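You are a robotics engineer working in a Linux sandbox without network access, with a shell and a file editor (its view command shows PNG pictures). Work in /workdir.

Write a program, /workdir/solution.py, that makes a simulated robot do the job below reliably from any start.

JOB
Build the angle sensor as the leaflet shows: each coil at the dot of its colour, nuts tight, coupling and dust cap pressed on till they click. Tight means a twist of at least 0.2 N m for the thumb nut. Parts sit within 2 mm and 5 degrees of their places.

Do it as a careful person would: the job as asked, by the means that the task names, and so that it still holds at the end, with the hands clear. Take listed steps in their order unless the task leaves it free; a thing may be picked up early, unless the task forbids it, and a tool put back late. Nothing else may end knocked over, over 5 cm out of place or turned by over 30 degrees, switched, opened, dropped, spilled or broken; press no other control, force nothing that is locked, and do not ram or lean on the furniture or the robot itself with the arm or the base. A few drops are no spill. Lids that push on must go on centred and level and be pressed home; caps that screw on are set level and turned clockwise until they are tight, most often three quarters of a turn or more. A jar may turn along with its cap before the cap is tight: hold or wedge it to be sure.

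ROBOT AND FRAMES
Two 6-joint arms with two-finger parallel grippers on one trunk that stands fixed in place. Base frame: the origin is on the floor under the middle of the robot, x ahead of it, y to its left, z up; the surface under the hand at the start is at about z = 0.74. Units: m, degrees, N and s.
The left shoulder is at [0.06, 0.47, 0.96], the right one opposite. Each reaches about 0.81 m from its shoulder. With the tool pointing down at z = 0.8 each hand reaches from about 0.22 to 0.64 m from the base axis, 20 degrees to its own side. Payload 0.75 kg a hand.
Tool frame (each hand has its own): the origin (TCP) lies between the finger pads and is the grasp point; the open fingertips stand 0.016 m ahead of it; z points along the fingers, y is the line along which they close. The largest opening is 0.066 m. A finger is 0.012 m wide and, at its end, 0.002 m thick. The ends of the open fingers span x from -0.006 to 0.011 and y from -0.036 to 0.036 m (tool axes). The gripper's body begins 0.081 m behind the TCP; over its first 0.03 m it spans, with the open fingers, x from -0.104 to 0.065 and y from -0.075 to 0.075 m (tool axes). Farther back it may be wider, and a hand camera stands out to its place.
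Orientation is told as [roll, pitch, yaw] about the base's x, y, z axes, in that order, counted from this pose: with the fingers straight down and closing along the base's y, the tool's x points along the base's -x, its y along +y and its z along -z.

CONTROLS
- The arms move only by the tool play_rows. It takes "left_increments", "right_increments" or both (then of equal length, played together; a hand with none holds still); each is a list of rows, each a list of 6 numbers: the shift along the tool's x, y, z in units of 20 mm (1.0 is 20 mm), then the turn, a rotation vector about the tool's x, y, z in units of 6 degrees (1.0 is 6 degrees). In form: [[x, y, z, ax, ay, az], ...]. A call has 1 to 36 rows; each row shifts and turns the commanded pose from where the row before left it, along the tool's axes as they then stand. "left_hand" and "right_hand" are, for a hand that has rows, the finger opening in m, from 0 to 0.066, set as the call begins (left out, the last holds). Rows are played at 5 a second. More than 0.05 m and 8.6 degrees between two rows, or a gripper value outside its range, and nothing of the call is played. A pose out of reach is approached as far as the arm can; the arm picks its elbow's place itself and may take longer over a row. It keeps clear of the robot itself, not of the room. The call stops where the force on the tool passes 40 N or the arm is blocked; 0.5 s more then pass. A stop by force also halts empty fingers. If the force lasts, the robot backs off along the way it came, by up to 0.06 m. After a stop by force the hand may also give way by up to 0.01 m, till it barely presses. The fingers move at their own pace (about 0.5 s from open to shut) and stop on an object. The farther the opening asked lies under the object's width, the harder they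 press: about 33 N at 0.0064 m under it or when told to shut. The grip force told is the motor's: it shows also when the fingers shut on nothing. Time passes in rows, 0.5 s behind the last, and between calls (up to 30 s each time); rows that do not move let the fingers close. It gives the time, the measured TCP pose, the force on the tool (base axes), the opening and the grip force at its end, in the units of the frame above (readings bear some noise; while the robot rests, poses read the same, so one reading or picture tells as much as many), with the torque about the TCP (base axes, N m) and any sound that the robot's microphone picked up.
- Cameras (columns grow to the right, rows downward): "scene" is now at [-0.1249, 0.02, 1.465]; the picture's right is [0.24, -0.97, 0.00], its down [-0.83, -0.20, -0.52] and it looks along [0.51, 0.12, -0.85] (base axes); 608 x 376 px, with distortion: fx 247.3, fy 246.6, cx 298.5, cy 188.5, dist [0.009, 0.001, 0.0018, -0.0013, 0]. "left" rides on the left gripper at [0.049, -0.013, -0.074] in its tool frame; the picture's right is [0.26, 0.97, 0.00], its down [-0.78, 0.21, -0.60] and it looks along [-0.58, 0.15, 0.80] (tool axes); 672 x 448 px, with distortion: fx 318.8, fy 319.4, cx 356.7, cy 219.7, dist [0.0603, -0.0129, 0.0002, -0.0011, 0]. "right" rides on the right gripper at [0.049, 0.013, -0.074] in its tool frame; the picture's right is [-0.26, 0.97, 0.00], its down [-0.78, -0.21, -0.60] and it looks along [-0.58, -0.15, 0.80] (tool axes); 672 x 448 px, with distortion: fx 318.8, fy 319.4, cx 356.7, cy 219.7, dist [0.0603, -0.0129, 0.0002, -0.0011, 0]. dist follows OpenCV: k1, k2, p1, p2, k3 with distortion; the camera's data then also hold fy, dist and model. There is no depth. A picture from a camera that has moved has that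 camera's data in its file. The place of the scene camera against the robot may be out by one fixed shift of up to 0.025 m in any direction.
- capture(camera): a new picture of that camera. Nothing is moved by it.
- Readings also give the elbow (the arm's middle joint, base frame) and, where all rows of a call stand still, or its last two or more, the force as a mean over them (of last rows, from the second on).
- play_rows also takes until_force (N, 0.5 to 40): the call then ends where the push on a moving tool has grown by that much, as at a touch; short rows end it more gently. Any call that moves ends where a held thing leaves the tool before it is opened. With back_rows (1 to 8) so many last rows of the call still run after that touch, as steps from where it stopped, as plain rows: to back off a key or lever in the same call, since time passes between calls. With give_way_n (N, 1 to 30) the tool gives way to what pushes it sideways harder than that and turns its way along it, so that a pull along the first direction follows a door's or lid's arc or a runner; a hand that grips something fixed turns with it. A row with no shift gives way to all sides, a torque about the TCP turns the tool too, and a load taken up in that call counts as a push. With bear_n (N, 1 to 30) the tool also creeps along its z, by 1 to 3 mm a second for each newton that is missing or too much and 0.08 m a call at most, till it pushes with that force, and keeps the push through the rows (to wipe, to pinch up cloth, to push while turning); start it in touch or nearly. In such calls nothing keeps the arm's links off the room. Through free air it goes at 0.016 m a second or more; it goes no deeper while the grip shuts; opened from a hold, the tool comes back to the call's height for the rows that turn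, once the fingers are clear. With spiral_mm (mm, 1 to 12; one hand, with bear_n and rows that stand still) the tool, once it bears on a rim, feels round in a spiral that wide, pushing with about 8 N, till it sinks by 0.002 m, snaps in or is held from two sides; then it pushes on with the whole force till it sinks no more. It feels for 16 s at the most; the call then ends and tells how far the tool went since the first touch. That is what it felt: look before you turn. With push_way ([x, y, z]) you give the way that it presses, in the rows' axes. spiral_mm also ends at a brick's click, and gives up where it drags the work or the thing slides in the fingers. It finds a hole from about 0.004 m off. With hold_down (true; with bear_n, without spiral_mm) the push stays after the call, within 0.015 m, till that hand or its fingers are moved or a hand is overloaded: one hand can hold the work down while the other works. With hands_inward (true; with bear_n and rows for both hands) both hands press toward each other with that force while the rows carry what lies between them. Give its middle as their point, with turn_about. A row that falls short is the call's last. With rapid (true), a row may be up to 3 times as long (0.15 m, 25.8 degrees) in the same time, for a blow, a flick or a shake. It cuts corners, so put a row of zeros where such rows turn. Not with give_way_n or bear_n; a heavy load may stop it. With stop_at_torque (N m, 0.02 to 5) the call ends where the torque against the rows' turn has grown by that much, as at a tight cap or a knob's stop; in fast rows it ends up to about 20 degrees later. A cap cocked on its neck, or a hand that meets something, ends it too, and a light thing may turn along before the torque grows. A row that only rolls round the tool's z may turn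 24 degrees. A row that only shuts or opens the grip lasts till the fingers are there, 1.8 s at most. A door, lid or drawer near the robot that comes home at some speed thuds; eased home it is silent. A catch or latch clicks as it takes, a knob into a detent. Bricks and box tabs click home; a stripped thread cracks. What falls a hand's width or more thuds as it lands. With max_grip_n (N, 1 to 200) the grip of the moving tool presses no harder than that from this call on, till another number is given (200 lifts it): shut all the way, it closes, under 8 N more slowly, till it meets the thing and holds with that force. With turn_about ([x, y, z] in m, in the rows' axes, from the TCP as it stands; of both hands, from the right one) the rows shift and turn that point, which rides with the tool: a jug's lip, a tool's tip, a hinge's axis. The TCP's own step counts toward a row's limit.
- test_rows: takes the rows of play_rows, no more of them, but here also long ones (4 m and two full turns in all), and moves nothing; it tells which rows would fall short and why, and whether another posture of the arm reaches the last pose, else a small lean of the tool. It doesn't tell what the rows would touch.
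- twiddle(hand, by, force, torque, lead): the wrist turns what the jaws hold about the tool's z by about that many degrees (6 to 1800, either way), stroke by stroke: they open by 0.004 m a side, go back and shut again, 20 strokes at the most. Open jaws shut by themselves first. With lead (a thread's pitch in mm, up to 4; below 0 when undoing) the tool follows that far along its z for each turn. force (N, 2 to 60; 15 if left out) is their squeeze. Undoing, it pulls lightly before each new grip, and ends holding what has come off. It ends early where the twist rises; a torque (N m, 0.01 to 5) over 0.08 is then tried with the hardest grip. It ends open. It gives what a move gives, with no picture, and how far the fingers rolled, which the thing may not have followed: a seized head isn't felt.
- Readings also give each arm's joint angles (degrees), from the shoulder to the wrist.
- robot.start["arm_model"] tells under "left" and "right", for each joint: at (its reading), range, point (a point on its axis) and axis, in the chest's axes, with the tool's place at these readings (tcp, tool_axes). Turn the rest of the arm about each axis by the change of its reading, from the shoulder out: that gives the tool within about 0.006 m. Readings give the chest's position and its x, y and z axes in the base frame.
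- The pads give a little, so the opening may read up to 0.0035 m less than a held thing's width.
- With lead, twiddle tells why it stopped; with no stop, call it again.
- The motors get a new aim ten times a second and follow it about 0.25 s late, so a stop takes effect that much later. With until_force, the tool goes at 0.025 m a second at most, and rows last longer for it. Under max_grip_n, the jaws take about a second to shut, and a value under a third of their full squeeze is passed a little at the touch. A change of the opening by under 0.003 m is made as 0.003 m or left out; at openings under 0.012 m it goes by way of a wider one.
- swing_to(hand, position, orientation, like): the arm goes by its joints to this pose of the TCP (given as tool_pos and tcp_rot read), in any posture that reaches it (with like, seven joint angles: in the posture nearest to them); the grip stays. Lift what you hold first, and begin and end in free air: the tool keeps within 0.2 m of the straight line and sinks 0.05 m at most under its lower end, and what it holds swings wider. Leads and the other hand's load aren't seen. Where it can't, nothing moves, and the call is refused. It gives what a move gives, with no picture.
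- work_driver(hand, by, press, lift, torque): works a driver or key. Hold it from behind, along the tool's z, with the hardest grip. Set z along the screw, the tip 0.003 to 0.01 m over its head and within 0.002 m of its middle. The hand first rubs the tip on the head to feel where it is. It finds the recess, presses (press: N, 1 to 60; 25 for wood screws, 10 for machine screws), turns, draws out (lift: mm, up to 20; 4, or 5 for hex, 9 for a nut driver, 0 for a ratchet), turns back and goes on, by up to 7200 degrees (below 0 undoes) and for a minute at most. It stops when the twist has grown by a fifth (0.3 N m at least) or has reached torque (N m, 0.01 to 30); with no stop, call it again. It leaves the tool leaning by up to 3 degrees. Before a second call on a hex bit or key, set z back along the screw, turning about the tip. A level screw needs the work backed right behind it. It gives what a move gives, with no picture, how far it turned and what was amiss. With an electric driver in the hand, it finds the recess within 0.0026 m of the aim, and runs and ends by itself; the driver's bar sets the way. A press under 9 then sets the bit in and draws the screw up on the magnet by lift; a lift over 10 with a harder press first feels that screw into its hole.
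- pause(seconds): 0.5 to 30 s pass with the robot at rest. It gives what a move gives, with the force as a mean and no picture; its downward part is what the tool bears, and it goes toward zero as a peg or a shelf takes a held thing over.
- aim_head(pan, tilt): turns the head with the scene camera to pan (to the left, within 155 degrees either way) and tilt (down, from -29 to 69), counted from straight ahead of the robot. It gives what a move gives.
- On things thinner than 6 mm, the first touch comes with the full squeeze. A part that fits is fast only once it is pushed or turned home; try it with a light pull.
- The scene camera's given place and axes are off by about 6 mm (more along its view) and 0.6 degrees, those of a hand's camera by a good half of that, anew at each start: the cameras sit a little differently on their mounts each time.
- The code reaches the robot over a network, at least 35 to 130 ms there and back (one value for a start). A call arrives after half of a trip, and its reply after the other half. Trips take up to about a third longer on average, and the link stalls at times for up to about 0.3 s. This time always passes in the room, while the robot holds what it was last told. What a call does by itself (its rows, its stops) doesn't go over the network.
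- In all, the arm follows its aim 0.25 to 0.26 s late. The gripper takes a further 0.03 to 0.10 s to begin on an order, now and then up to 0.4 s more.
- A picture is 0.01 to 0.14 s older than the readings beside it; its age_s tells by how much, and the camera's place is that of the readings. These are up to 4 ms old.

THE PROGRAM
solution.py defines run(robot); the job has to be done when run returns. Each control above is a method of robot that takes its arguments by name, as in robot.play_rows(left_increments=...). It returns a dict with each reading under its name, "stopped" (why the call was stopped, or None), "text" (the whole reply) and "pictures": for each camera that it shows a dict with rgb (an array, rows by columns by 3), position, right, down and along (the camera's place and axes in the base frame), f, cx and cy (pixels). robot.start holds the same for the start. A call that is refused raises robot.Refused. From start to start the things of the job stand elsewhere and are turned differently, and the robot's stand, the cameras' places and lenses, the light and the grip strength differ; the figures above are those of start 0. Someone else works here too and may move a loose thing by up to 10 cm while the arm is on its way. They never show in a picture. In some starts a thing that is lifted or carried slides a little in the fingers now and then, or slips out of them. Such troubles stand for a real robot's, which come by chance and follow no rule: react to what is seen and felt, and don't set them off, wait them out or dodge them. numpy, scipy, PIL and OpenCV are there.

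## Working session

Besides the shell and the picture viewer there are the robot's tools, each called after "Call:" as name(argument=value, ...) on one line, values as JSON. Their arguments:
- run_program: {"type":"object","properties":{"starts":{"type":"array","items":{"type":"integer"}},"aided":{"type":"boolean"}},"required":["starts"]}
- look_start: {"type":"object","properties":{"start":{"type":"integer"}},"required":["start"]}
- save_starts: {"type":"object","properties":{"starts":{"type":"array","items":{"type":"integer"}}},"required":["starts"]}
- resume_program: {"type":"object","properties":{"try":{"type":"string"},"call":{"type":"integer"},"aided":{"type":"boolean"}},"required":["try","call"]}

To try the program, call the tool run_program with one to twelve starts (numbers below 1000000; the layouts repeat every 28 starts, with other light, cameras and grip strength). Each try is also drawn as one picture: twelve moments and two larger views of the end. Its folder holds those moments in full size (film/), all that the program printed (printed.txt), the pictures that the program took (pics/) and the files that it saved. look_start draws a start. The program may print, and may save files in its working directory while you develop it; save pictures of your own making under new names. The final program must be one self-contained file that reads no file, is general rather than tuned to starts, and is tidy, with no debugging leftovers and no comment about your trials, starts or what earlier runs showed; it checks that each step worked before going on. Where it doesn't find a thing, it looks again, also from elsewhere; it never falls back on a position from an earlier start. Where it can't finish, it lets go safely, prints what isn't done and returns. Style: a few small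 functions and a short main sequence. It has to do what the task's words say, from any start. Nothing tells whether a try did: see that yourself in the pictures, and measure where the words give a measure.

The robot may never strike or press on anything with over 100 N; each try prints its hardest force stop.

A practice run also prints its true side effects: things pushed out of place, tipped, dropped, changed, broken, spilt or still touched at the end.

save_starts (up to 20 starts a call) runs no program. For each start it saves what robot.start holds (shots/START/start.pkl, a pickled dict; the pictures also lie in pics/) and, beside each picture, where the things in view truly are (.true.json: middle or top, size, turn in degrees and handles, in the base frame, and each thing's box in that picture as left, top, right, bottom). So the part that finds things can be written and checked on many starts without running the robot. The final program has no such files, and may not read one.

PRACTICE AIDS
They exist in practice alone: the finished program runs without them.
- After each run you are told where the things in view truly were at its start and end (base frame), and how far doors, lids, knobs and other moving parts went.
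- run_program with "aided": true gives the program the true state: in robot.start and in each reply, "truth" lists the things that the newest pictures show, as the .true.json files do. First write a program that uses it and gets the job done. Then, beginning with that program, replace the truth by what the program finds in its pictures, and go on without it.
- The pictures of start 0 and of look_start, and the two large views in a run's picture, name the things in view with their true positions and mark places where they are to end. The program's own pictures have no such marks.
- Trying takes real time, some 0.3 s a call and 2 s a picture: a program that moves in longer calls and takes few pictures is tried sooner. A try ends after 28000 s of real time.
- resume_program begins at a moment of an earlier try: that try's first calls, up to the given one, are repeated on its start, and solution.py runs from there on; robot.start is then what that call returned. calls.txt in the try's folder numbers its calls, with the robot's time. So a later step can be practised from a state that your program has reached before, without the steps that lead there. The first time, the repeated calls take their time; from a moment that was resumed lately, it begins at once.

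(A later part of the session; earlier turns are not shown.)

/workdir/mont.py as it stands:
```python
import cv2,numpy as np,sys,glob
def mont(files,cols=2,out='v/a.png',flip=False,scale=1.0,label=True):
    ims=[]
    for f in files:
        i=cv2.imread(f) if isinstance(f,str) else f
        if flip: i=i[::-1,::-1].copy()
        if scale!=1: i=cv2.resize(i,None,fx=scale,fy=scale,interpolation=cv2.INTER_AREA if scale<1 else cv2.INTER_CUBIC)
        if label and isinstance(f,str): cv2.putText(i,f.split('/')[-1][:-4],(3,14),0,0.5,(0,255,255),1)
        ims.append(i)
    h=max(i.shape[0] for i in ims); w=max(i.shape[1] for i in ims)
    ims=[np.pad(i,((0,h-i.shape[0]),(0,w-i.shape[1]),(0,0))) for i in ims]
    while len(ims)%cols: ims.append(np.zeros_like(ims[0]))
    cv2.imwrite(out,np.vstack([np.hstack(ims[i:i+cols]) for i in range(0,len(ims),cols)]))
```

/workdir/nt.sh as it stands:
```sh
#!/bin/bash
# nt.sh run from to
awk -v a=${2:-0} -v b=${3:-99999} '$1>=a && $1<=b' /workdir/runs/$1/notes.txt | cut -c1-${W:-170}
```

```bash
cd /workdir && cat src/b_vis.py src/f_survey.py; cat dev.py
```

```text
# ---------------------------------------------------------------- shapes and their outlines

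def tube(radius, z0, z1, at=(0, 0), bore=0.0, edges="tbs"):
    """An upright tube in mm. edges: t top rim, b bottom rim, s sides, i and j the bore's rims."""
    return at[0] * MM, at[1] * MM, z0 * MM, z1 * MM, radius * MM, bore * MM, edges


def ring(radius, z, at=(0, 0)):
    return at[0] * MM, at[1] * MM, z * MM, radius * MM


def polygon(corners, z):
    points = [np.array([x, y, z]) * MM for x, y in corners]
    return list(zip(points, points[1:] + points[:1]))


class Shape:
    """A rigid thing made of upright tubes, with further circles and lines that show on it."""

    def __init__(self, tubes, rings=(), lines=()):
        self.pieces = list(tubes), list(rings), list(lines)
        self.tubes = np.array([t[:6] for t in tubes])
        rings, sides = list(rings), []
        for x, y, z0, z1, radius, bore, edges in tubes:
            rims = {"t": (z1, radius), "b": (z0, radius), "i": (z1, bore), "j": (z0, bore)}
            rings += [(x, y) + rims[e] for e in edges if e in rims]
            if "s" in edges:
                count = int(np.clip((z1 - z0) / (1.7 * MM), 1, 24))
                heights = z0 + (np.arange(count) + 0.5) / count * (z1 - z0)
                sides += [(x, y, z, radius, way) for z in heights for way in (-1, 1)]
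        self.sides = np.array(sides).reshape(-1, 5)
        points, ways = [], []
        for x, y, z, radius in rings:
            count = int(np.clip(radius / (0.27 * MM), 16, 110))
            a = (np.arange(count) + 0.5) / count * 2 * np.pi
            points.append(np.c_[x + radius * np.cos(a), y + radius * np.sin(a), z + 0 * a])
            ways.append(np.c_[-np.sin(a), np.cos(a), 0 * a])
        for start, end in lines:
            count = int(np.clip(np.linalg.norm(end - start) / (3.1 * MM), 3, 36))
            points.append(start + np.outer((np.arange(count) + 0.5) / count, end - start))
            ways.append(np.tile(unit(end - start), (count, 1)))
        self.points, self.ways = np.vstack(points), np.vstack(ways)
        x, y, z0, z1, radius, _ = self.tubes.T
        self.middle = np.array([0, 0, (z0.min() + z1.max()) / 2])
        self.size = np.hypot(np.hypot(x, y) + radius, np.maximum(z1 - self.middle[2], self.middle[2] - z0)).max()

    def joined(self, other, by):
        """This shape with another one set upright on it."""
        tubes, rings, lines = other.pieces
        return Shape(self.pieces[0] + [(t[0] + by[0], t[1] + by[1], t[2] + by[2], t[3] + by[2]) + t[4:] for t in tubes],
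                     self.pieces[1] + [(r[0] + by[0], r[1] + by[1], r[2] + by[2], r[3]) for r in rings],
                     self.pieces[2] + [(a + by, b + by) for a, b in lines])

    def gap(self, points):
        """The distance from each point, given in the shape's frame, to the nearest tube."""
        x, y, z0, z1, radius, _ = self.tubes.T
        side = np.hypot(points[..., 0, None] - x, points[..., 1, None] - y) - radius
        end = np.maximum(z0 - points[..., 2, None], points[..., 2, None] - z1)
        outside = np.hypot(np.maximum(side, 0), np.maximum(end, 0))
        return (outside + np.minimum(np.maximum(side, end), 0)).min(-1)

    def lowest(self, place):
        """The height of the shape's lowest point in this pose."""
        x, y, z0, z1, radius, _ = self.tubes.T
        ends = carry(place, np.c_[np.r_[x, x], np.r_[y, y], np.r_[z0, z1]])
        return (ends[:, 2] - np.r_[radius, radius] * np.hypot(*place[:2, 2])).min()

    def outline(self, eye):
        """Points on the edges as seen from eye, and the edges' directions there."""
        away = eye[:2] - self.sides[:, :2]
        radius = self.sides[:, 3]
        spread = np.arccos(np.minimum(radius / np.maximum(np.linalg.norm(away, axis=1), 1e-9), 1))
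        a = np.arctan2(away[:, 1], away[:, 0]) + self.sides[:, 4] * spread
        sides = self.sides[:, :3] + radius[:, None] * np.c_[np.cos(a), np.sin(a), 0 * a]
        return np.vstack([self.points, sides]), np.vstack([self.ways, np.tile(UP, (len(a), 1))])

    def hides(self, eye, points, grow):
        """Which points the tubes, made larger by grow, hide from eye."""
        ray = points - eye
        x, y, z0, z1, radius, bore = (c[None, :] for c in self.tubes.T)
        dx, dy, dz = (np.where(abs(c) < 1e-9, 1e-9, c)[:, None] for c in ray.T)
        low, high = (z0 - grow - eye[2]) / dz, (z1 + grow - eye[2]) / dz
        flat = dx * dx + dy * dy
        middle = ((x - eye[0]) * dx + (y - eye[1]) * dy) / flat
        miss = (x - eye[0]) ** 2 + (y - eye[1]) ** 2 - middle ** 2 * flat
        outer = np.sqrt(np.maximum((radius + grow) ** 2 - miss, 0) / flat)
        inner = np.sqrt(np.maximum(np.where(bore > 0, bore - grow, 0) ** 2 - miss, 0) / flat)
        enter = np.maximum(np.maximum(np.minimum(low, high), middle - outer), 0)
        leave = np.minimum(np.minimum(np.maximum(low, high), middle + outer), 1)
        return ((enter < leave) & ((enter < middle - inner) | (leave > middle + inner))).any(1)


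OTHER, MAT, GREEN, DARK, PALE, RED, ORANGE, YELLOW, BLUE = range(9)


def colour_classes(rgb):
    """A colour class for each pixel; brightness and the hue of green are taken relative to the table's mat."""
    hue, saturation, value = cv2.split(cv2.cvtColor(rgb / 255, cv2.COLOR_RGB2HSV))
    mat = (abs(hue - 160) < 12) & (saturation > 0.4)
    mat_hue, mat_value = (np.median(hue[mat]), np.median(value[mat])) if mat.mean() > 0.05 else (158, 0.75)
    grey = saturation < 0.27
    return np.select(
        [(value < 0.16) | grey & (value < 0.57 * mat_value), grey, abs(hue - mat_hue - 6) < 15, (hue > 95) & (hue < 160),
         (hue > 200) & (hue < 260), (hue < 12) | (hue > 335), hue < 33, hue < 75],
        [DARK, PALE, MAT, GREEN, BLUE, RED, ORANGE, YELLOW], OTHER).astype(np.uint8)


def camera_pose(picture):
    axes = np.stack([picture["right"], picture["down"], picture["along"]], 1)
    return pose(picture["position"], turn(turn_of(axes)))


class View:
    """A picture, the pose of its camera, and the part of it that the fingers leave free."""

    def __init__(self, picture, camera):
        self.rgb, self.camera = picture["rgb"], camera
        self.matrix = np.array([[picture["f"], 0, picture["cx"]], [0, picture["fy"], picture["cy"]], [0, 0, 1]])
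        self.dist = np.asarray(picture["dist"], float)
        self.free = np.zeros(self.rgb.shape[:2], np.uint8)
        self.free[3:-3, 3:-3] = 1
        smooth = cv2.GaussianBlur(self.rgb.astype(np.float32), (0, 0), 0.7)
        self.slopes = [cv2.Scharr(smooth, cv2.CV_32F, 1 - k, k).astype(np.int16) for k in (0, 1)]
        self.classes = colour_classes(smooth)

    def pixels(self, points, camera=None):
        """Where the points show; those behind the camera land outside the picture."""
        local = carry(inv(self.camera if camera is None else camera), points)
        depth = np.maximum(local[..., 2], 1e-3)
        x, y = np.clip(local[..., 0] / depth, -1.9, 1.9), np.clip(local[..., 1] / depth, -1.9, 1.9)
        k1, k2, p1, p2, _ = self.dist
        r2 = x * x + y * y
        gain = 1 + k1 * r2 + k2 * np.minimum(r2, 3) ** 2
        u = x * gain + 2 * p1 * x * y + p2 * (r2 + 2 * x * x)
        v = y * gain + p1 * (r2 + 2 * y * y) + 2 * p2 * x * y
        out = np.stack([u, v], -1) * self.matrix.diagonal()[:2] + self.matrix[:2, 2]
        return np.where(local[..., 2:] > 0.01, out, -1e3)

    def rays(self, pixels):
        flat = cv2.undistortPoints(np.asarray(pixels, float).reshape(-1, 1, 2), self.matrix, self.dist)[:, 0]
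        return np.c_[flat, np.ones(len(flat))] @ self.camera[:3, :3].T

    def at_height(self, pixels, z):
        rays, eye = self.rays(pixels), self.camera[:3, 3]
        return eye + rays * ((z - eye[2]) / np.minimum(rays[:, 2], -1e-3))[:, None]

    def sample(self, image, pixels):
        grid = np.asarray(pixels, np.float32).reshape(len(pixels), -1, 2)
        out = cv2.remap(image, grid, None, cv2.INTER_LINEAR)
        return out.reshape(pixels.shape[:-1] + image.shape[2:])

    def cells(self, pixels):
        u, v = np.moveaxis(np.rint(pixels).astype(int), -1, 0)
        return np.clip(v, 0, self.free.shape[0] - 1), np.clip(u, 0, self.free.shape[1] - 1)

    def shows(self, pixels):
        return self.free[self.cells(pixels)] > 0

    def colours(self, points):
        """The colour class in which each point shows, or -1 where the picture does not reach."""
        cells = self.cells(self.pixels(points))
        return np.where(self.free[cells] > 0, self.classes[cells].astype(int), -1)

    def edge_strength(self, pixels, normals):
        """How much more the colour changes across the expected edge than along it."""
        gx, gy = (self.sample(s, pixels) / np.float32(32) for s in self.slopes)
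        nx, ny = normals.T[..., None, None].astype(np.float32)
        across = np.linalg.norm(gx * nx + gy * ny, axis=-1)
        along = np.linalg.norm(gx * ny - gy * nx, axis=-1)
        return np.maximum(across - along, 0)


Edges = namedtuple("Edges", "points pixels normals index")
Fit = namedtuple("Fit", "pose score count information")


def visible_edges(view, shape, place, others=()):
    """The edges of a shape at this place that the picture should show."""
    eye = view.camera[:3, 3]
    own_eye = carry(inv(place), eye)
    points, ways = shape.outline(own_eye)
    world = carry(place, points)
    pixels = view.pixels(world)
    index = np.flatnonzero(view.shows(pixels))
    index = index[~shape.hides(own_eye, points[index], -0.15 * MM)]
    for other, other_place in others:
        back = inv(other_place)
        index = index[~other.hides(carry(back, eye), carry(back, world[index]), 0.6 * MM)]
    way = view.pixels(carry(place, points[index] + 0.2 * MM * ways[index])) - pixels[index]
    return Edges(world[index], pixels[index], unit(way[:, ::-1] * [1, -1]), index)


def find_edges(view, edges, reach):
    """For each expected edge point, the offset in pixels to the likeliest edge and its weight."""
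    offsets = np.arange(-reach - 0.5, reach + 0.6, 0.5)
    strength = view.edge_strength(edges.pixels[:, None] + offsets[:, None] * edges.normals[:, None], edges.normals)
    middle = strength[:, 1:-1]
    peak = (middle >= strength[:, :-2]) & (middle > strength[:, 2:])
    merit = peak * middle / (middle + 6) * np.exp(-0.5 * (offsets[1:-1] / (0.8 * reach)) ** 2)
    best = merit.argmax(1)
    rows = np.arange(len(best))
    a, b, c = (strength[rows, best + k] for k in range(3))
    offset = offsets[best + 1] + 0.25 * np.clip((a - c) / np.minimum(a - 2 * b + c, -1e-6), -1, 1)
    return offset, peak[rows, best] * b * b / (b * b + 25)


def edge_gains(view, edges, centre):
    """Pixels that each edge point moves across its edge per shift and per turn about centre."""
    local = carry(inv(view.camera), edges.points)
    scale = view.matrix[0, 0] / local[:, 2:]
    push = np.c_[edges.normals, -(edges.normals * local[:, :2]).sum(1) / local[:, 2]] * scale
    push = push @ view.camera[:3, :3].T
    return np.c_[push, np.cross(edges.points - centre, push)]


def fit_shape(views, shape, guess, spread, others=(), reaches=(6, 4, 3, 2, 2, 1.5), start=None):
    """Pulls a shape onto the edges in the pictures. spread is the covariance of the guess."""
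    prior = np.linalg.inv(spread)
    place, information = guess if start is None else start, prior
    for reach in reaches:
        seen = [(view, visible_edges(view, shape, place, others)) for view in views]
        found = [find_edges(view, edges, reach) + (edge_gains(view, edges, place[:3, 3]),)
                 for view, edges in seen if len(edges.index) >= 8]
        if not found:
            return Fit(guess, 0.0, 0, prior)
        offset, weight, gains = (np.concatenate(column) for column in zip(*found))
        drift, step = step_between(guess, place), np.zeros(6)
        for width in (0.7 * reach, 0.4 * reach, 0.3 * reach):
            trust = weight / (1 + ((offset - gains @ step) / width) ** 2) ** 2
            trust *= 0.5 / max(0.3 * reach, 0.5) ** 2
            information = prior + gains.T @ (trust[:, None] * gains)
            step = np.linalg.solve(information, gains.T @ (trust * offset) - prior @ drift)
        place = nudged(place, step)
    score = np.mean(weight / (1 + ((offset - gains @ step) / 0.8) ** 4))
    return Fit(place, score, len(offset), information)


def likely_shifts(view, edges, reach, count):
    """The shifts of the picture, within reach pixels, at which the edges fit best."""
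    stride = max(1.0, reach / 22)
    line = np.arange(-reach, reach + 0.1, stride)
    shifts = np.stack(np.meshgrid(line, line), -1).reshape(-1, 2)
    pick = np.linspace(0, len(edges.index) - 1, min(len(edges.index), 120)).astype(int)
    strength = view.edge_strength(edges.pixels[pick, None] + shifts, edges.normals[pick])
    merit = (strength / (strength + 4)).mean(0).reshape(len(line), -1)
    peaks = np.flatnonzero(merit == cv2.dilate(merit, np.ones((5, 5))))
    return shifts[peaks[np.argsort(-merit.ravel()[peaks])[:count]]]


def search_shape(view, shape, guess, spread, others=(), reach=20, count=3, reaches=(4, 3, 2, 2, 1.5)):
    """As fit_shape, from a guess that may be out by up to reach pixels."""
    edges = visible_edges(view, shape, guess, others)
    if len(edges.index) < 8:
        return Fit(guess, 0.0, 0, np.linalg.inv(spread))
    gains = edge_gains(view, edges, guess[:3, 3])
    solve = np.linalg.solve(np.linalg.inv(spread) + gains.T @ gains, gains.T)
    fits = [fit_shape([view], shape, guess, spread, others, reaches, nudged(guess, solve @ (edges.normals @ shift)))
            for shift in likely_shifts(view, edges, reach, count)]
    return max(fits, key=lambda fit: fit.score * min(1, fit.count / (0.7 * len(edges.index))))


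def spread_of(shift_mm, turn_deg, axes=np.eye(3), lever=np.zeros(3)):
    """Covariance of a pose that may shift along and turn about these axes; lever leads from the pivot to it."""
    frame = np.kron(np.eye(2), axes)
    frame[:3, 3:] = np.cross(lever, np.eye(3)) @ axes
    sigma = np.r_[np.broadcast_to(shift_mm, 3) * MM, np.broadcast_to(turn_deg, 3) * DEG]
    return frame @ np.diag(sigma ** 2) @ frame.T


# ---------------------------------------------------------------- looking over the table

WORK_AREA = Chart(25 * MM, (0.2, 0.78), (-0.55, 0.62)).points(TABLE + 0.01).reshape(-1, 3)


def well_seen(arm, tools, points):
    """For each tool pose, which points the hand camera would show steeply and from near enough."""
    seen = []
    for camera in tools @ arm.mount:
        rays = points - camera[:3, 3]
        pixels = arm.lens.pixels(points, camera)
        clear = arm.lens.shows(pixels[:, None] + [(25, 25), (-25, 25), (0, -25)]).all(1)
        seen.append(clear & (np.linalg.norm(rays, axis=1) < 0.42) & (unit(rays)[:, 2] < -0.68))
    return seen


def survey_poses(bench, points, wanted):
    """Arms and tool poses that between them show each point as often as is wanted."""
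< truncated lines 290-330 >
....xy[..., 0] < 0.24)
    x, y = np.moveaxis(CHART.xy, -1, 0)
    return (top > 0) & (bench.relief < 0.84) & (x > PLATFORM_EDGE) & (x < 0.8) & (abs(y) < 0.62)


# ---------------------------------------------------------------- finding the parts

SURE, LIKELY = 0.7, 0.33


def colour_shares(views, z):
    """For each colour class, the share of the pictures that show a cell of the chart in it at this height."""
    points = CHART.points(z)
    votes = np.zeros((BLUE + 1,) + points.shape[:2], np.float32)
    for view in views:
        rays = points - view.camera[:3, 3]
        near = np.nonzero(np.einsum("ijk,ijk->ij", rays, rays) < 2.4 * rays[..., 2] ** 2)
        colours = view.colours(points[near])
        votes[(colours,) + near] += (colours >= 0) * unit(rays[near])[:, 2] ** 2
    return votes / np.maximum(votes.sum(0), 1e-6)


def patches(shares, kind, allowed):
    """Places where a patch of the kind's colour and size stands out from what is round it, the clearest first."""
    span = int((kind.patch + 0.01) / CHART.pitch) + 1
    radius = np.hypot(*np.mgrid[-span:span + 1, -span:span + 1]) * CHART.pitch
    inner, outer = radius < kind.patch, (radius > kind.patch + 0.003) & (radius < kind.patch + 0.01)
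    contrast = cv2.filter2D(shares[kind.paint[0][1]].sum(0), -1, inner / inner.sum() - 0.85 * outer / outer.sum())
    peaks = (contrast == cv2.dilate(contrast, disc(2 * kind.patch + 0.006))) & (contrast > 0.22) & allowed
    return CHART.xy[peaks][np.argsort(-contrast[peaks])]


def paint_match(views, kind, places, others=()):
    """For each of a stack of poses, how well the pictures' colours agree with the kind's."""
    shares = []
    for points, colours in kind.paint:
        world = points @ np.swapaxes(places[:, :3, :3], 1, 2) + places[:, None, :3, 3]
        seen = np.array([view.colours(world) for view in views])
        shares.append((np.isin(seen, colours).sum((0, 2)) + 0.5) / ((seen >= 0).sum((0, 2)) + 1))
    return np.mean(shares, 0)


def resting_poses(views, kind, xy, floor):
    """The ways in which a part may rest on a surface at this height with its patch at xy, where its colours fit."""
    if kind.keyed:
        flat = np.array([pose(np.r_[xy, floor + 0.006], rot_z(a)) for a in np.arange(0, 360, 5) * DEG])
        match = paint_match(views, kind, flat)
        best = flat[np.argmax(match + np.roll(match, 1) + np.roll(match, -1))]
        return [best @ pose([0, 0, z], rot_z(a * DEG)) for a in (0, -6, 6) for z in (0.003, -0.005)]
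    patch = np.array([0, 0, kind.paint[0][0][0, 2]])
    ways = [(0, 0, patch[2] + 0.002)] + [(180, 0, kind.height - patch[2])] * (not kind.long and not kind.flips)
    ways += [(90, heading, kind.lying) for heading in range(0, 180 if kind.flips else 360, 20)]
    ways += [(19, heading, patch[2] + 0.003) for heading in range(0, 360, 72) if kind.height < 0.03]
    poses = np.array([pose(np.r_[xy, floor + z], rot_z(heading * DEG) @ rot_y(tilt * DEG)) @ pose(-patch) for tilt, heading, z in ways])
    match = paint_match(views, kind, poses)
    return poses[match > match.max() - 0.3]


def best_views(views, point, radius, count=3):
    """The pictures that show most of what lies round the point, from near and from above."""
    rim = point + np.array([polar(radius, a) + (0,) for a in range(0, 360, 45)] + [(0, 0, 0.02)])
    rays = np.array([view.camera[:3, 3] for view in views]) - point
    shown = np.array([view.shows(view.pixels(rim)).mean() for view in views])
    merit = shown ** 3 * rays[:, 2] / (rays ** 2).sum(1)
    return [views[k] for k in np.argsort(-merit)[:count] if merit[k] > 0.35 * merit.max() and shown[k] > 0.5]


def agreement(views, kind, place, others):
    """How well a part in this pose explains the pictures' edges and colours."""
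    edges = np.mean([fit_shape([view], kind.shape, place, spread_of(0.7, 0.5), others, (2, 1.5)).score for view in views])
    return edges * min(1.0, paint_match(views, kind, place[None])[0] / 0.6) / kind.clarity


def recognise(views, kind, xy, floor, others):
    """The pose in which a part of this kind explains the pictures best near xy, and how well it does."""
    views = best_views(views, np.r_[xy, floor + 0.01], kind.patch + 0.004)
    best, first = (0.0, None), 0.0
    for guess in resting_poses(views, kind, xy, floor) if views else ():
        spread = spread_of([5, 5, 4 if len(views) > 1 else 2], [7, 7, 10], lever=guess[:3, 3] - carry(guess, kind.shape.middle))
        start = search_shape(views[0], kind.shape, guess, spread, others, 8, 1, (9, 7, 5, 4, 3, 2) if kind.keyed else (4, 3, 2))
        first = max(first, start.score)
        if start.score < max(0.7 * first, 0.2):
            continue
        place = fit_shape(views, kind.shape, guess, spread, others, (4, 3, 2, 2), start.pose).pose
        score = agreement(views, kind, place, others) * (1 if kind.long or place[2, 2] > 0.8 else 0.8)
        if score > best[0] and -0.005 < kind.shape.lowest(place) - floor < 0.016:
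            best = score, place
        if best[0] > 0.78:
            break
    return best


def overlaps(part, bench):
    """Whether a part would take up the same room as the sensor or another part."""
    def inside(one, shape, place):
        return shape.gap(carry(inv(place) @ one.pose, one.kind.paint[0][0])).min() < 1.5 * MM
    return any(inside(part, *thing) for thing in bench.things()) or any(inside(p, part.shape, part.pose) for p in bench.parts)


def missing(bench):
    """How many parts of each kind are neither fitted nor known to lie somewhere."""
    known = bench.fitted + [part.kind for part in bench.parts]
    return {kind: kind.count - known.count(kind) for kind in KINDS if kind.count > known.count(kind)}


def find_parts(bench, views, allowed, floor):
    """Adds the missing parts that the pictures show on a surface at this height to the bench."""
    low, high, found = colour_shares(views, floor + 0.012), colour_shares(views, floor + 0.023), []
    for kind, count in missing(bench).items():
        for xy in patches(high if kind is SHAFT else low, kind, allowed)[:count + 14]:
            sure = [part for score, part in found if score > SURE]
            if sum(part.kind is kind for part in sure) >= count:
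                break
            others = bench.things() + [(part.shape, part.pose) for part in sure]
            if all(shape.gap(carry(inv(place), [np.r_[xy, floor + 0.01]]))[0] > 0 for shape, place in others):
                score, place = recognise(views, kind, xy, floor, others)
                doubted = any(other is kind and np.linalg.norm(xy - spot[:2]) < 0.02 for other, spot in bench.doubted)
                if score > (SURE if doubted else LIKELY):
                    found.append((score, Part(kind, place)))
    for score, part in sorted(found, key=lambda f: -f[0]):
        if part.kind in missing(bench) and not overlaps(part, bench):
            bench.parts.append(part)
            note_part(part, score)


def chart_table(bench, views):
    """Heights of the mat, of the dark holders on it and of what stands behind them; and where the mat is bare."""
    shares = colour_shares(views, TABLE + 0.002)
    seen = shares.sum(0) > 0.5
    bench.mat, bench.dark = np.where(seen, shares[MAT] > 0.25, bench.mat), np.where(seen, shares[DARK] > 0.4, bench.dark)
    under = np.any([footprint(part, 0.005 if part.kind.keyed else 0.002) for part in bench.parts] + [seen & False], 0)
    holders = opened(~bench.mat & bench.dark & ~under, 0.007)
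    bench.relief = np.maximum(skyline(bench, ~bench.mat & ~grown(holders | under, 0.004), 0.06), TABLE + 0.008 * holders)
    bench.relief[on_fixture(bench, CHART.points(TABLE), 0.002)] = BASE_TOP - 0.008
    bench.relief[CHART.xy[..., 0] < PLATFORM_EDGE] = PLATFORM_TOP
    keyed = np.any([footprint(part, 0.008) for part in bench.parts if part.kind.keyed] + [seen & False], 0)
    bench.bare = (bench.relief == TABLE) & (bench.mat | under & ~grown(holders, 0.01)) & ~keyed


def floors(bench):
    """The surfaces on which a part may lie: their cells and heights."""
    points = CHART.points(TABLE)
    fixture, deck = on_fixture(bench, points), np.linalg.norm(CHART.xy - bench.base[:2, 3], axis=-1) < 0.069
    deck_height = 0.052 if PLATE in bench.fitted else 0.04 if BOARD in bench.fitted else 0.0
    return [(bench.top & ~fixture, TABLE), (fixture & ~deck, BASE_TOP - 0.008), (deck, BASE_TOP + deck_height)]


def search(bench, around=None, radius=0.13):
    """Looks for the missing parts, round a point or all over the table; more often where the mat is covered."""
    cells = CHART.cells(WORK_AREA)
    keep = bench.top[cells]
    if around is not None:
        keep &= np.linalg.norm(WORK_AREA[:, :2] - around[:2], axis=1) < radius
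    views = survey(bench, WORK_AREA[keep], (1 + (around is not None) + grown(~bench.mat, 0.015)[cells])[keep].clip(1, 2))
    for part in list(bench.parts):
        showing = best_views(views, part.middle, part.kind.patch + 0.004)
        if showing and paint_match(showing, part.kind, part.pose[None])[0] < 0.3:
            bench.parts.remove(part)
    for allowed, floor in floors(bench)[:3 if bench.fitted or bench.doubted else 2]:
        if missing(bench):
            find_parts(bench, views, allowed, floor)
    chart_table(bench, views)


def first_search(bench, head_view):
    bench.top = work_top(bench, head_view)
    bench.mat = head_view.colours(CHART.points(TABLE)) == MAT
    bench.dark = np.zeros_like(bench.mat)
    search(bench)
import pickle,sys,glob,time
for _f in sorted(glob.glob('/workdir/src/*.py')): exec(compile(open(_f).read(),_f,'exec'))
from mont import mont
np.set_printoptions(precision=2,suppress=True,linewidth=200)
def campose(p):
    U,_,V=np.linalg.svd(np.stack([p['right'],p['down'],p['along']],1)); return pose(p['position'],U@V)
def darkmask(v):
    d=(v.smooth.max(2)<62).astype(np.uint8); d=cv2.morphologyEx(d,cv2.MORPH_OPEN,np.ones((5,5)))
    n,lab=cv2.connectedComponents(d); m=np.isin(lab,[l for l in set(lab[330,[5,100,570,666]])|set(lab[440,[60,150,560,620]]) if l])
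    v.free&=1-cv2.dilate(m.astype(np.uint8),np.ones((7,7)))
def draw(v,items,s=2,crop=None,others=()):
    im=cv2.resize(v.rgb[...,::-1],None,fx=s,fy=s,interpolation=cv2.INTER_CUBIC)
    allp=[]
    for sh,T in items:
        e=visible_edges(v,sh,T,[o for o in list(items)+list(others) if o[1] is not T])
        allp.append(e.pixels)
        for p in e.pixels: cv2.circle(im,tuple(np.rint(((p+.5)*s-.5)*16).astype(int)),14,(255,0,255),-1,cv2.LINE_AA,4)
    if crop:
        P=np.vstack(allp); c=(P.min(0)+P.max(0))/2*s if len(P) else np.array([300,200])*s
        im=cv2.getRectSubPix(im,(crop,crop) if np.isscalar(crop) else crop,tuple(map(float,np.rint(c))))
    return im
def refine(fn,G,obs,free,spread=None,reaches=(4,3,2,1.5,1.5),gs=2.0,shared=False):
    """obs: list of [view,pose,others]; refines the geometry G[free] with each pose free (prior: spread)."""
    G=dict(G);n=len(free);prior=np.linalg.inv(spread_of(20,10) if spread is None else spread);G0=dict(G);P0=[o[1].copy() for o in obs]
    for reach in reaches:
        S=fn(G);D=[]
        for k in free:
            g=dict(G);g[k]+=1e-4;D.append(fn(g))
        rows=[]
        for o in obs:
            v,T=o[:2];e=visible_edges(v,S,T,o[2] if len(o)>2 else ())
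            off,w=find_edges(v,e,reach);eye=carry(inv(T),v.camera[:3,3]);J=edge_gains(v,e,T[:3,3])
            p0=S.outline(eye)[0];Jg=[]
            for d in D:
                p1=d.outline(eye)[0]
                Jg.append((((p1-p0)[e.index]@T[:3,:3].T)*J[:,:3]).sum(1)/1e-4 if len(p1)==len(p0) else 0*off)
            rows.append((np.c_[np.array(Jg).T,J],off,w))
        x=np.zeros((len(obs),n+6))
        for it in range(3):
            H=np.eye(n)/gs**2;b=np.array([G0[k]-G[k] for k in free])/gs**2;st=[]
            for (J,off,w),xi,o,p0 in zip(rows,x,obs,P0):
                t=w/(1+((off-J@xi)/(0.45*reach))**2)**2;A=J.T@(t[:,None]*J);c=J.T@(t*off);A[n:,n:]+=prior;c[n:]-=prior@step_between(p0,o[1])
                K=np.linalg.inv(A[n:,n:]);H+=A[:n,:n]-A[:n,n:]@K@A[n:,:n];b+=c[:n]-A[:n,n:]@K@c[n:];st.append((K,A,c))
            g=np.linalg.solve(H,b)
            x=np.array([np.r_[g,K@(c[n:]-A[n:,:n]@g)] for K,A,c in st])
        for k,d in zip(free,g): G[k]+=d
        for o,xi in zip(obs,x): o[1]=nudged(o[1],xi[n:])
    sd=np.sqrt(np.diag(np.linalg.inv(H)))
    print(', '.join('%s=%.2f'%(k,G[k])+('(%.1f)'%s if s>0.1 else '') for k,s in zip(free,sd)))
    return G
class FakeRobot:
    def __init__(s,n): s.start=pickle.load(open(f'/workdir/shots/{n}/start.pkl','rb'))
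def load(folder,name='log.pkl'):
    D=pickle.load(open(f'{folder}/{name}','rb'))
    for d in D['log']:
        if 'pic' in d:
            d['pic']['rgb']=cv2.imdecode(d['pic']['rgb'],1)
    return D
def mkview(d,D=None):
    v=View(d['pic'],d['camera']);v.free=np.unpackbits(d['free'])[:v.free.size].reshape(v.free.shape)
    if D is not None and d.get('read') is not None:
        a=D['arms'][d['h']];v.camera=tool_pose(SIDES[d['h']],d['read']+a['offsets'])@a['mount']
    return v
def truth(n):
    import json;seen={}
    for f in glob.glob(f'/workdir/shots/{n%28}/pics/*.true.json'):
        for t in json.load(open(f))['things']: seen[(t['name'],tuple(t['centre']))]=t
    return list(seen.values())
def remask(v,d,D):
    a=Arm.__new__(Arm);a.width=d['w'];a.mount=D['arms'][d['h']]['mount'];v.free[:]=0;v.free[3:-3,3:-3]=1;a.mask_fingers(v);return v
def surveys(n,run='010'):
    D=load(f'runs/{run}_start{n}');return D,[remask(mkview(d,D),d,D) for d in D['log'] if d['tag']=='survey']
def crop_up(v,p,size_mm,out=260,im=None,s=1):
    """crop round point p, turned so that world up is up"""
    c=v.pixels(np.array(p));u=v.pixels(np.array(p)+[0,0,.01])-c;k=out/(size_mm*MM*319/np.linalg.norm(v.camera[:3,3]-p))
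    M=cv2.getRotationMatrix2D(tuple(map(float,(c+.5)*s-.5)),np.degrees(np.arctan2(u[0],-u[1])),k/s);M[:,2]+=out/2-((c+.5)*s-.5)
    return cv2.warpAffine((255*(v.rgb[...,::-1]/255.)**.75).astype(np.uint8) if im is None else im,M,(out,out),flags=cv2.INTER_CUBIC)
def bench_of(folder):
    D=load(folder);n=int(folder.split('start')[1]);b=Bench(FakeRobot(0));b.base=D['base']
    for a in b.arms: a.offsets,a.mount=D['arms'][a.name]['offsets'],D['arms'][a.name]['mount']
    V=[remask(mkview(d,D),d,D) for d in D['log'] if d['tag']=='survey']
    d=[d for d in D['log'] if d['tag']=='scene'][0];head=mkview(d);head.camera=shifted(head.camera,(b.base[:3,3]-d['found'][0][:3,3])*('calls' not in D))
    b.relief=np.maximum(PLATFORM_TOP,skyline(b,head.colours(CHART.points(TABLE))!=MAT,.17))
    T={(t['name'],tuple(t['centre'])):t for c in D.get('calls',[]) for t in c['reply'].get('truth',[])}
    return b,V,head,(list(T.values()) or truth(n)),D
SETS=[f'runs/010_start{n}' for n in(0,3,6,15,21,22)]+[f'runs/035_start{n}' for n in(29,30,37,42,51,54,55)]
NAME={'circuit board':'round circuit board','bearing':'ball bearing','coupling':'shaft coupling'}
def tname(k): return 'coil' if 'coil' in k.name else NAME.get(k.name,k.name)
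```

```bash
cd /workdir && grep -c . runs/036_start6/notes.txt runs/036_start22/notes.txt; grep -E "=====|!!|STOP|SEATED|route|gripped" runs/036_start6/notes.txt | cut -c1-170
```

```text
runs/036_start6/notes.txt:683
runs/036_start22/notes.txt:402
80 ===== 0 bearing t 136 cpu 24
80 route bearing 1 left 0.63 0.0 0.29 0.33305562
88 !! Trying again: something is in the way of the fingers
90 route bearing 1 left 0.47 0.0 0.14 0.33305562
97 !! Trying again: something is in the way of the fingers
99 route bearing 1 left 0.46 0.0 0.13 0.33305562
105 !! Trying again: something is in the way of the fingers
107 route bearing 1 left 0.47 0.0 0.13 0.33305562
113 gripped 30.2 [-0.1,-0.1,0.2]
144 SEATED? 0.82 167 [0.2,0.0,-0.2,-0.1,-0.1,-0.0] free 0.83 165 [0.0,0.4,-1.2,0.9,-0.3,-0.0] true None None
144 ===== 1 yellow coil t 253 cpu 33
144 route yellow coil 1 left 0.32 15.0 0.07 0.25030163
152 route yellow coil 1 left 0.32 15.0 0.07 0.25030163
159 gripped 22.9 [1.2,2.2,0.1]
176 SEATED? 0.74 119 [0.1,0.0,-0.1,0.0,-0.0,0.0] free 0.75 119 [0.3,-0.0,-0.4,-0.0,-0.1,0.0] true None None
176 ===== 2 red coil t 297 cpu 37
176 route red coil 1 left 0.3 10.0 0.03 0.2656719
183 gripped 22.3 [0.1,0.3,1.1]
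197 SEATED? 0.72 115 [0.1,0.2,-0.1,-0.1,0.2,0.0] free 0.74 117 [0.5,0.4,-1.2,-0.0,0.8,-32.3] true None None
197 ===== 3 blue coil t 327 cpu 38
197 route blue coil 1 left 0.14 10.0 0.03 0.10694313
203 gripped 22.9 [-0.1,0.4,0.3]
204 STOP stopped in row 5 (left hand): the held thing left the tool; the commanded pose is now the measured one
204 !! Trying again: the part slipped out of the fingers
212 route blue coil 1 left 0.14 10.0 0.04 0.10694313
219 gripped 22.6 [-1.6,0.5,-0.2]
234 SEATED? 0.78 116 [-0.3,0.1,-0.1,-0.1,-0.2,0.0] free 0.79 116 [-0.2,-0.1,-0.4,-0.4,-0.1,72.2] true None None
234 ===== 4 blue coil t 376 cpu 43
234 route blue coil 1 left 0.03 0.0 0.0 0.024689266
240 gripped 22.3 [1.2,-0.5,-0.2]
257 SEATED? 0.72 110 [0.2,-0.1,-0.1,-0.1,0.1,0.0] free 0.73 113 [0.2,0.0,-0.1,0.3,0.3,0.0] true None None
257 ===== 5 red coil t 407 cpu 45
257 route red coil 1 left 4.11 -35.0 1.99 1.8218204
257 route red coil 1 left 4.11 -35.0 1.99 1.8218204
264 gripped 22.3 [-0.4,-0.5,0.2]
297 SEATED? 0.65 98 [0.0,-0.1,0.0,0.1,-0.0,-0.0] free 0.75 120 [1.1,1.3,0.3,3.3,-2.5,0.1] true None None
297 ===== 6 yellow coil t 482 cpu 48
297 route yellow coil 1 left 0.02 0.0 0.01 0.013742362
302 gripped 22.9 [-0.4,-0.3,-0.3]
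322 SEATED? 0.79 109 [-0.1,0.0,-0.1,0.1,0.1,0.0] free 0.81 109 [-0.4,0.3,-0.7,0.3,0.8,-0.0] true None None
322 ===== 7 magnet shaft t 520 cpu 50
322 route magnet shaft 1 left 6.31 -55.0 0.85 5.164542
322 route magnet shaft 2 left 5.75 60.0 0.7 2.504838
327 !! Trying again: something is in the way of the fingers
366 route magnet shaft 1 left 5.69 -50.0 1.38 4.0049276
366 route magnet shaft 2 left 5.56 60.0 0.51 2.504838
377 gripped 10.7 [2.2,-0.9,1.7]
380 STOP stopped in row 7 (left hand): the held thing left the tool; the commanded pose is now the measured one
380 !! Trying again: the part slipped out of the fingers
388 route magnet shaft 1 left 3.8 -35.0 1.8 1.6996797
388 route magnet shaft 1 left 3.8 -35.0 1.8 1.6996797
433 route magnet shaft 2 left 6.02 90.0 0.03 0.004844059
436 route magnet shaft 2 left 6.03 90.0 0.05 0.004844059
443 gripped 11.0 [-1.0,1.1,-1.8]
452 route magnet shaft 1 left 3.48 40.0 1.49 1.9956591
457 gripped 11.0 [0.0,-0.4,-0.1]
471 SEATED? 0.6 158 [0.1,-0.0,0.2,0.1,0.2,0.0] free 0.6 158 [0.1,-0.0,0.4,0.2,-0.1,0.0] true None None
471 ===== 8 spacer t 736 cpu 79
471 route spacer 1 left 0.55 20.0 0.13 0.42122942
477 gripped 12.8 [-1.5,-0.2,-0.3]
495 SEATED? 0.88 65 [0.0,0.0,-0.1,0.0,-0.1,-0.0] free 0.9 64 [0.2,-0.2,-1.0,0.5,0.3,-0.0] true None None
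495 ===== 9 spacer t 772 cpu 81
495 route spacer 1 left 0.18 10.0 0.03 0.14370373
505 gripped 12.5 [0.0,0.2,-1.4]
521 SEATED? 0.79 67 [-0.2,-0.4,-0.0,0.1,0.1,-0.0] free 0.81 64 [-0.3,-0.4,-1.1,0.7,0.6,-0.0] true None None
521 ===== 10 spacer t 807 cpu 84
521 route spacer 1 left 0.03 0.0 0.0 0.022920113
526 gripped 12.5 [0.3,0.5,0.0]
542 SEATED? 0.83 69 [0.2,0.3,-0.1,-0.1,-0.0,-0.0] free 0.85 66 [0.5,0.1,-0.7,-0.7,-0.3,111.8] true None None
542 ===== 11 circuit board t 843 cpu 87
544 route circuit board 1 right 2.44 35.0 0.82 1.600721
553 gripped 16.5 [0.8,0.2,0.0]
597 SEATED? 0.75 287 [-0.7,0.2,-0.5,-0.1,0.1,-0.0] free 0.75 289 [-0.6,0.2,-0.6,-0.1,0.1,-0.0] true None None
597 ===== 12 end plate t 939 cpu 90
599 route end plate 2 right 7.2 10.0 0.12 0.036598384
605 gripped 40.6 [2.2,0.3,-0.6]
615 route end plate 1 right 4.54 45.0 1.11 3.4339464
615 route end plate 1 right 4.54 45.0 1.11 3.4339464
622 gripped 41.2 [0.3,-0.3,0.0]
686 !! Trying again: the end plate does not go in
698 route end plate 1 right 4.54 45.0 1.11 3.4339464
698 route end plate 1 right 4.54 45.0 1.11 3.4339464
705 gripped 41.2 [0.9,0.3,0.2]
769 !! Trying again: the end plate does not go in
781 route end plate 1 right 4.88 45.0 1.44 3.4339464
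781 route end plate 1 right 4.88 45.0 1.44 3.4339464
789 gripped 41.2 [-0.4,0.4,-0.6]
853 !! Trying again: the end plate does not go in
865 route end plate 1 right 4.88 45.0 1.44 3.4339464
865 route end plate 1 right 4.88 45.0 1.44 3.4339464
872 gripped 41.2 [0.2,0.5,-0.6]
936 !! Trying again: the end plate does not go in
948 route end plate 1 right 4.54 45.0 1.11 3.4339464
948 route end plate 1 right 4.54 45.0 1.11 3.4339464
959 gripped 41.2 [-1.5,0.1,-0.6]
1023 !! Trying again: the end plate does not go in
1037 route end plate 1 right 4.88 45.0 1.44 3.4339464
1037 route end plate 1 right 4.88 45.0 1.44 3.4339464
1043 gripped 41.2 [0.0,1.5,-0.9]
1107 !! Trying again: the end plate does not go in
1121 route end plate 1 right 4.54 45.0 1.11 3.4339464
1121 route end plate 1 right 4.54 45.0 1.11 3.4339464
1130 gripped 41.2 [0.6,-0.8,0.5]
1194 !! Trying again: the end plate does not go in
1206 route end plate 1 right 4.54 45.0 1.11 3.4339464
1206 route end plate 1 right 4.54 45.0 1.11 3.4339464
1212 gripped 41.2 [1.0,1.2,-0.3]
1274 STOP stopped in row 8 (right hand): the held thing left the tool; the commanded pose is now the measured one
1274 !! Trying again: the part slipped out of the fingers
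```

```bash
cd /workdir && ./nt.sh 036_start6 542 700; echo ------; grep -E "=====|!!|STOP|route" runs/036_start22/notes.txt | cut -c1-150
```

```text
542 sensor 0.62 1708 [-0.4,-0.4,-0.0,0.2,-0.2,0.1]
542 SEATED? 0.83 69 [0.2,0.3,-0.1,-0.1,-0.0,-0.0] free 0.85 66 [0.5,0.1,-0.7,-0.7,-0.3,111.8] true None None
542 ===== 11 circuit board t 843 cpu 87
544 sensor 0.74 1346 [0.4,-0.2,-0.3,0.1,0.1,0.1]
544 lean 0.66 210 [-0.0,-0.2,0.4,0.0,0.2,-0.0]
544 route circuit board 1 right 2.44 35.0 0.82 1.600721
547 loose 0.92 0 [0.3,-0.6,-0.5,0.3,0.2,0.0]
553 gripped 16.5 [0.8,0.2,0.0]
555 held 0.62 174 [-0.8,-0.0,-0.1,0.1,-0.1,0.2]
558 held 0.6 176 [0.1,0.1,0.1,-0.1,0.1,0.0]
558 sensor 0.46 650 [-1.1,0.2,-0.4,-0.0,-0.1,-0.0]
564 held 0.58 174 [1.0,0.2,1.3,-0.9,2.1,0.2]
564 sensor 0.45 629 [-0.9,0.5,-0.5,-0.0,-0.1,0.0]
568  peck 0 [5.0,1.2] -0.3 dz 6.1
569  peck 1 [-0.4,1.3] 0.0 dz -1.4
570  peck 2 [0.1,0.8] -0.1 dz -1.5
571  peck 3 [0.6,-0.5] -0.4 dz -1.2
572  peck 4 [-2.4,0.5] 0.1 dz -1.3
573  peck 5 [2.5,-0.8] -0.4 dz -1.4
575 held 0.33 166 [-5.2,1.0,-0.9,-0.6,-2.5,-2.5]
575 sensor 0.48 475 [-0.3,0.5,-0.4,0.2,-0.0,0.1]
579  peck 6 [4.2,1.6] -0.2 dz 9.0
580  peck 7 [-0.6,-1.0] 0.1 dz 3.0
581  peck 8 [4.1,-0.5] -0.4 dz 10.0
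582  peck 9 [-2.0,0.3] -0.5 dz 6.6
583  peck 10 [2.6,0.3] 0.7 dz 9.6
584  peck 11 [1.9,3.0] 0.0 dz 9.5
586 held 0.61 163 [0.7,0.6,0.7,-0.7,1.7,-1.6]
586 sensor 0.45 737 [-0.6,0.5,-0.4,-0.0,-0.1,0.1]
590  peck 12 [-2.5,-0.8] -0.4 dz -9.3
591 lower [1.2,1.6,-0.6]
592 held 0.61 149 [-1.1,0.3,-0.6,-0.2,-0.1,-0.4]
592 sensor 0.58 306 [-0.5,-0.5,0.1,-0.1,0.1,-0.1]
597 sensor 0.6 276 [-0.5,-0.3,0.2,-0.0,-0.0,-0.0]
597 SEATED? 0.75 287 [-0.7,0.2,-0.5,-0.1,0.1,-0.0] free 0.75 289 [-0.6,0.2,-0.6,-0.1,0.1,-0.0] true None None
597 ===== 12 end plate t 939 cpu 90
599 sensor 0.71 411 [-1.2,0.2,-0.2,-0.0,0.1,-0.0]
599 lean 0.71 85 [0.3,-0.1,0.0,-0.6,0.4,0.0]
599 route end plate 2 right 7.2 10.0 0.12 0.036598384
601 loose 0.79 0 [0.0,1.1,-0.4,0.4,-0.1,0.1]
605 gripped 40.6 [2.2,0.3,-0.6]
607 held 0.62 269 [-1.8,0.0,0.1,-0.1,0.1,-0.0]
609 held 0.77 269 [0.1,-0.0,-0.0,0.0,-0.0,-0.0]
615 route end plate 1 right 4.54 45.0 1.11 3.4339464
615 route end plate 1 right 4.54 45.0 1.11 3.4339464
617 loose 0.74 0 [1.9,1.0,1.1,0.1,0.2,1.1]
622 gripped 41.2 [0.3,-0.3,0.0]
624 held 0.63 293 [-0.1,-0.0,-0.2,-0.1,0.1,-0.1]
627 held 0.66 293 [0.1,-0.0,0.0,-0.1,0.0,-0.0]
627 sensor 0.0 0 [0.0,0.0,0.0,0.0,0.0,0.0]
633 held 0.6 293 [0.0,0.0,-0.0,0.0,0.0,0.0]
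633 sensor 0.0 0 [0.0,0.0,0.0,0.0,0.0,0.0]
637  peck 0 [4.1,-1.6] -0.7 dz 2.7
638  peck 1 [2.9,-0.1] 0.0 dz 5.0
639  peck 2 [1.5,-0.8] -0.4 dz 2.6
640  peck 3 [1.5,-0.0] -0.3 dz 3.1
641  peck 4 [-0.8,-1.9] 0.4 dz 3.0
642  peck 5 [1.7,-1.7] -0.2 dz 0.4
644 held 0.64 292 [-0.1,-0.0,-0.2,-0.0,0.3,-0.1]
644 sensor 0.0 0 [0.0,0.0,0.0,0.0,0.0,0.0]
648  peck 6 [2.4,2.0] -0.4 dz 2.7
649  peck 7 [0.1,1.7] 0.5 dz 5.8
650  peck 8 [1.4,1.2] -0.0 dz 1.5
651  peck 9 [-2.9,0.6] -0.5 dz 3.1
652  peck 10 [0.4,0.5] 0.6 dz 2.4
653  peck 11 [1.7,0.8] -0.0 dz 3.3
655 held 0.63 293 [0.1,0.0,-0.2,-0.1,0.7,0.0]
655 sensor 0.0 0 [0.0,0.0,0.0,0.0,0.0,0.0]
659  peck 12 [-0.9,-2.2] -0.9 dz 3.3
660  peck 13 [5.3,-2.0] -0.1 dz 5.2
661  peck 14 [-2.0,1.8] -0.0 dz 1.3
662  peck 15 [0.6,-0.8] -0.4 dz 3.2
663  peck 16 [4.7,-0.5] 0.0 dz 6.5
664  peck 17 [-2.4,-0.8] 0.4 dz 3.9
666 held 0.66 290 [0.1,0.0,-0.2,-0.0,0.6,0.0]
666 sensor 0.0 0 [0.0,0.0,0.0,0.0,0.0,0.0]
670  peck 18 [3.7,-0.5] -0.6 dz 3.0
671  peck 19 [-0.3,1.3] 0.4 dz -1.6
672  peck 20 [-1.9,-1.3] 0.6 dz 1.1
673  peck 21 [8.4,2.3] -0.5 dz 14.1
674  peck 22 [-4.6,0.3] 0.0 dz 1.3
675  peck 23 [-1.3,-0.6] 0.8 dz 0.4
677 held 0.68 284 [0.0,0.0,-0.2,-0.1,0.5,0.1]
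677 sensor 0.0 0 [0.0,0.0,0.0,0.0,0.0,0.0]
681  peck 24 [5.1,3.9] -0.5 dz 4.6
682  peck 25 [-3.9,-0.4] -0.1 dz 4.9
683  peck 26 [5.5,-1.6] 0.5 dz 5.8
684  peck 27 [-1.9,2.2] -0.4 dz 1.0
685  peck 28 [-3.2,-1.1] -0.4 dz 3.3
686  peck 29 [4.3,2.5] 1.1 dz 3.2
686 !! Trying again: the end plate does not go in
690 held 0.68 276 [0.6,-0.0,-0.8,0.1,2.7,-0.1]
698 sensor 0.67 445 [-0.1,-0.6,-0.1,0.3,0.1,-0.0]
698 lean 0.52 95 [0.6,0.2,0.1,-0.1,0.2,0.0]
698 route end plate 1 right 4.54 45.0 1.11 3.4339464
698 route end plate 1 right 4.54 45.0 1.11 3.4339464
------
87 ===== 0 bearing t 145 cpu 25
87 route bearing 1 left 0.79 0.0 0.51 0.28389964
121 ===== 1 yellow coil t 206 cpu 28
121 route yellow coil 1 left 0.12 10.0 0.02 0.10324985
143 ===== 2 red coil t 241 cpu 31
143 route red coil 1 left 0.06 5.0 0.01 0.047634684
166 ===== 3 blue coil t 274 cpu 34
166 route blue coil 1 left 0.03 0.0 0.01 0.021834057
188 ===== 4 blue coil t 308 cpu 36
188 route blue coil 1 left 3.81 40.0 1.81 1.9985751
188 route blue coil 1 left 3.81 40.0 1.81 1.9985751
214 ===== 5 red coil t 347 cpu 39
214 route red coil 1 left 0.1 5.0 0.07 0.024590949
240 ===== 6 yellow coil t 394 cpu 41
240 route yellow coil 1 left 0.02 0.0 0.01 0.012882626
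261 ===== 7 magnet shaft t 426 cpu 43
261 route magnet shaft 1 left 0.01 0.0 0.0 0.005359076
306 ===== 8 spacer t 514 cpu 45
306 route spacer 1 left 0.17 10.0 0.03 0.13431637
331 ===== 9 spacer t 552 cpu 47
331 route spacer 1 right 0.54 20.0 0.15 0.38679132
357 ===== 10 spacer t 594 cpu 49
357 route spacer 1 left 0.56 20.0 0.19 0.37004888
384 ===== 11 circuit board t 638 cpu 52
386 route circuit board 1 right 1.81 30.0 0.85 0.9609791
413 ===== 12 end plate t 682 cpu 54
415 route end plate 1 right 3.08 35.0 1.43 1.5035938
444 ===== 13 bearing t 723 cpu 56
446 route bearing 1 right 3.53 35.0 0.86 2.670934
446 route bearing 2 right 3.22 0.0 0.12 0.1184639
463 route bearing 1 left 0.48 0.0 0.15 0.32230896
472 !! Trying again: something is in the way of the fingers
476 route bearing 1 left 0.48 0.0 0.16 0.32230896
522 ===== 14 thumb nut t 860 cpu 62
522 route thumb nut 1 left 0.16 10.0 0.03 0.12594707
788 !! The thumb nut is not in its seat yet.
788 route thumb nut 1 left 0.41 10.0 0.06 0.35124072
817 !! Trying again: the nut came off its rod
827 route thumb nut 1 left 0.43 10.0 0.07 0.35124072
836 route thumb nut 1 left 0.44 10.0 0.08 0.35124072
847 !! Trying again: the thumb nut sits too far askew in the fingers
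849 STOP stopped in row 4 (left hand): the held thing left the tool; the commanded pose is now the measured one
849 !! Trying again: the part slipped out of the fingers
859 route thumb nut 1 left 0.36 10.0 0.24 0.12594707
888 STOP stopped in row 12 (left hand): the force on the tool passed its limit at 40 N (the readings are from after the
888  stroke 63 [-7.5,22.2,-0.5] tq -0.07 [-8.1,6.8,5.5] STOP
901 !! Trying again: the nut came off its rod
909 route thumb nut 2 left 9.96 0.0 7.23 0.022371797
1092 route thumb nut 1 left 0.46 10.0 0.09 0.37603155
1098 !! Trying again: something is in the way of the fingers
1100 route thumb nut 1 left 3.91 20.0 0.2 3.705905
1100 route thumb nut 1 left 3.91 20.0 0.2 3.705905
1109 STOP stopped in row 5 (left hand): the held thing left the tool; the commanded pose is now the measured one
1109 !! Trying again: the part slipped out of the fingers
1160 route thumb nut 1 left 0.44 10.0 0.12 0.32432276
1172 STOP stopped in row 5 (left hand): the held thing left the tool; the commanded pose is now the measured one
1172 !! Trying again: the part slipped out of the fingers
```

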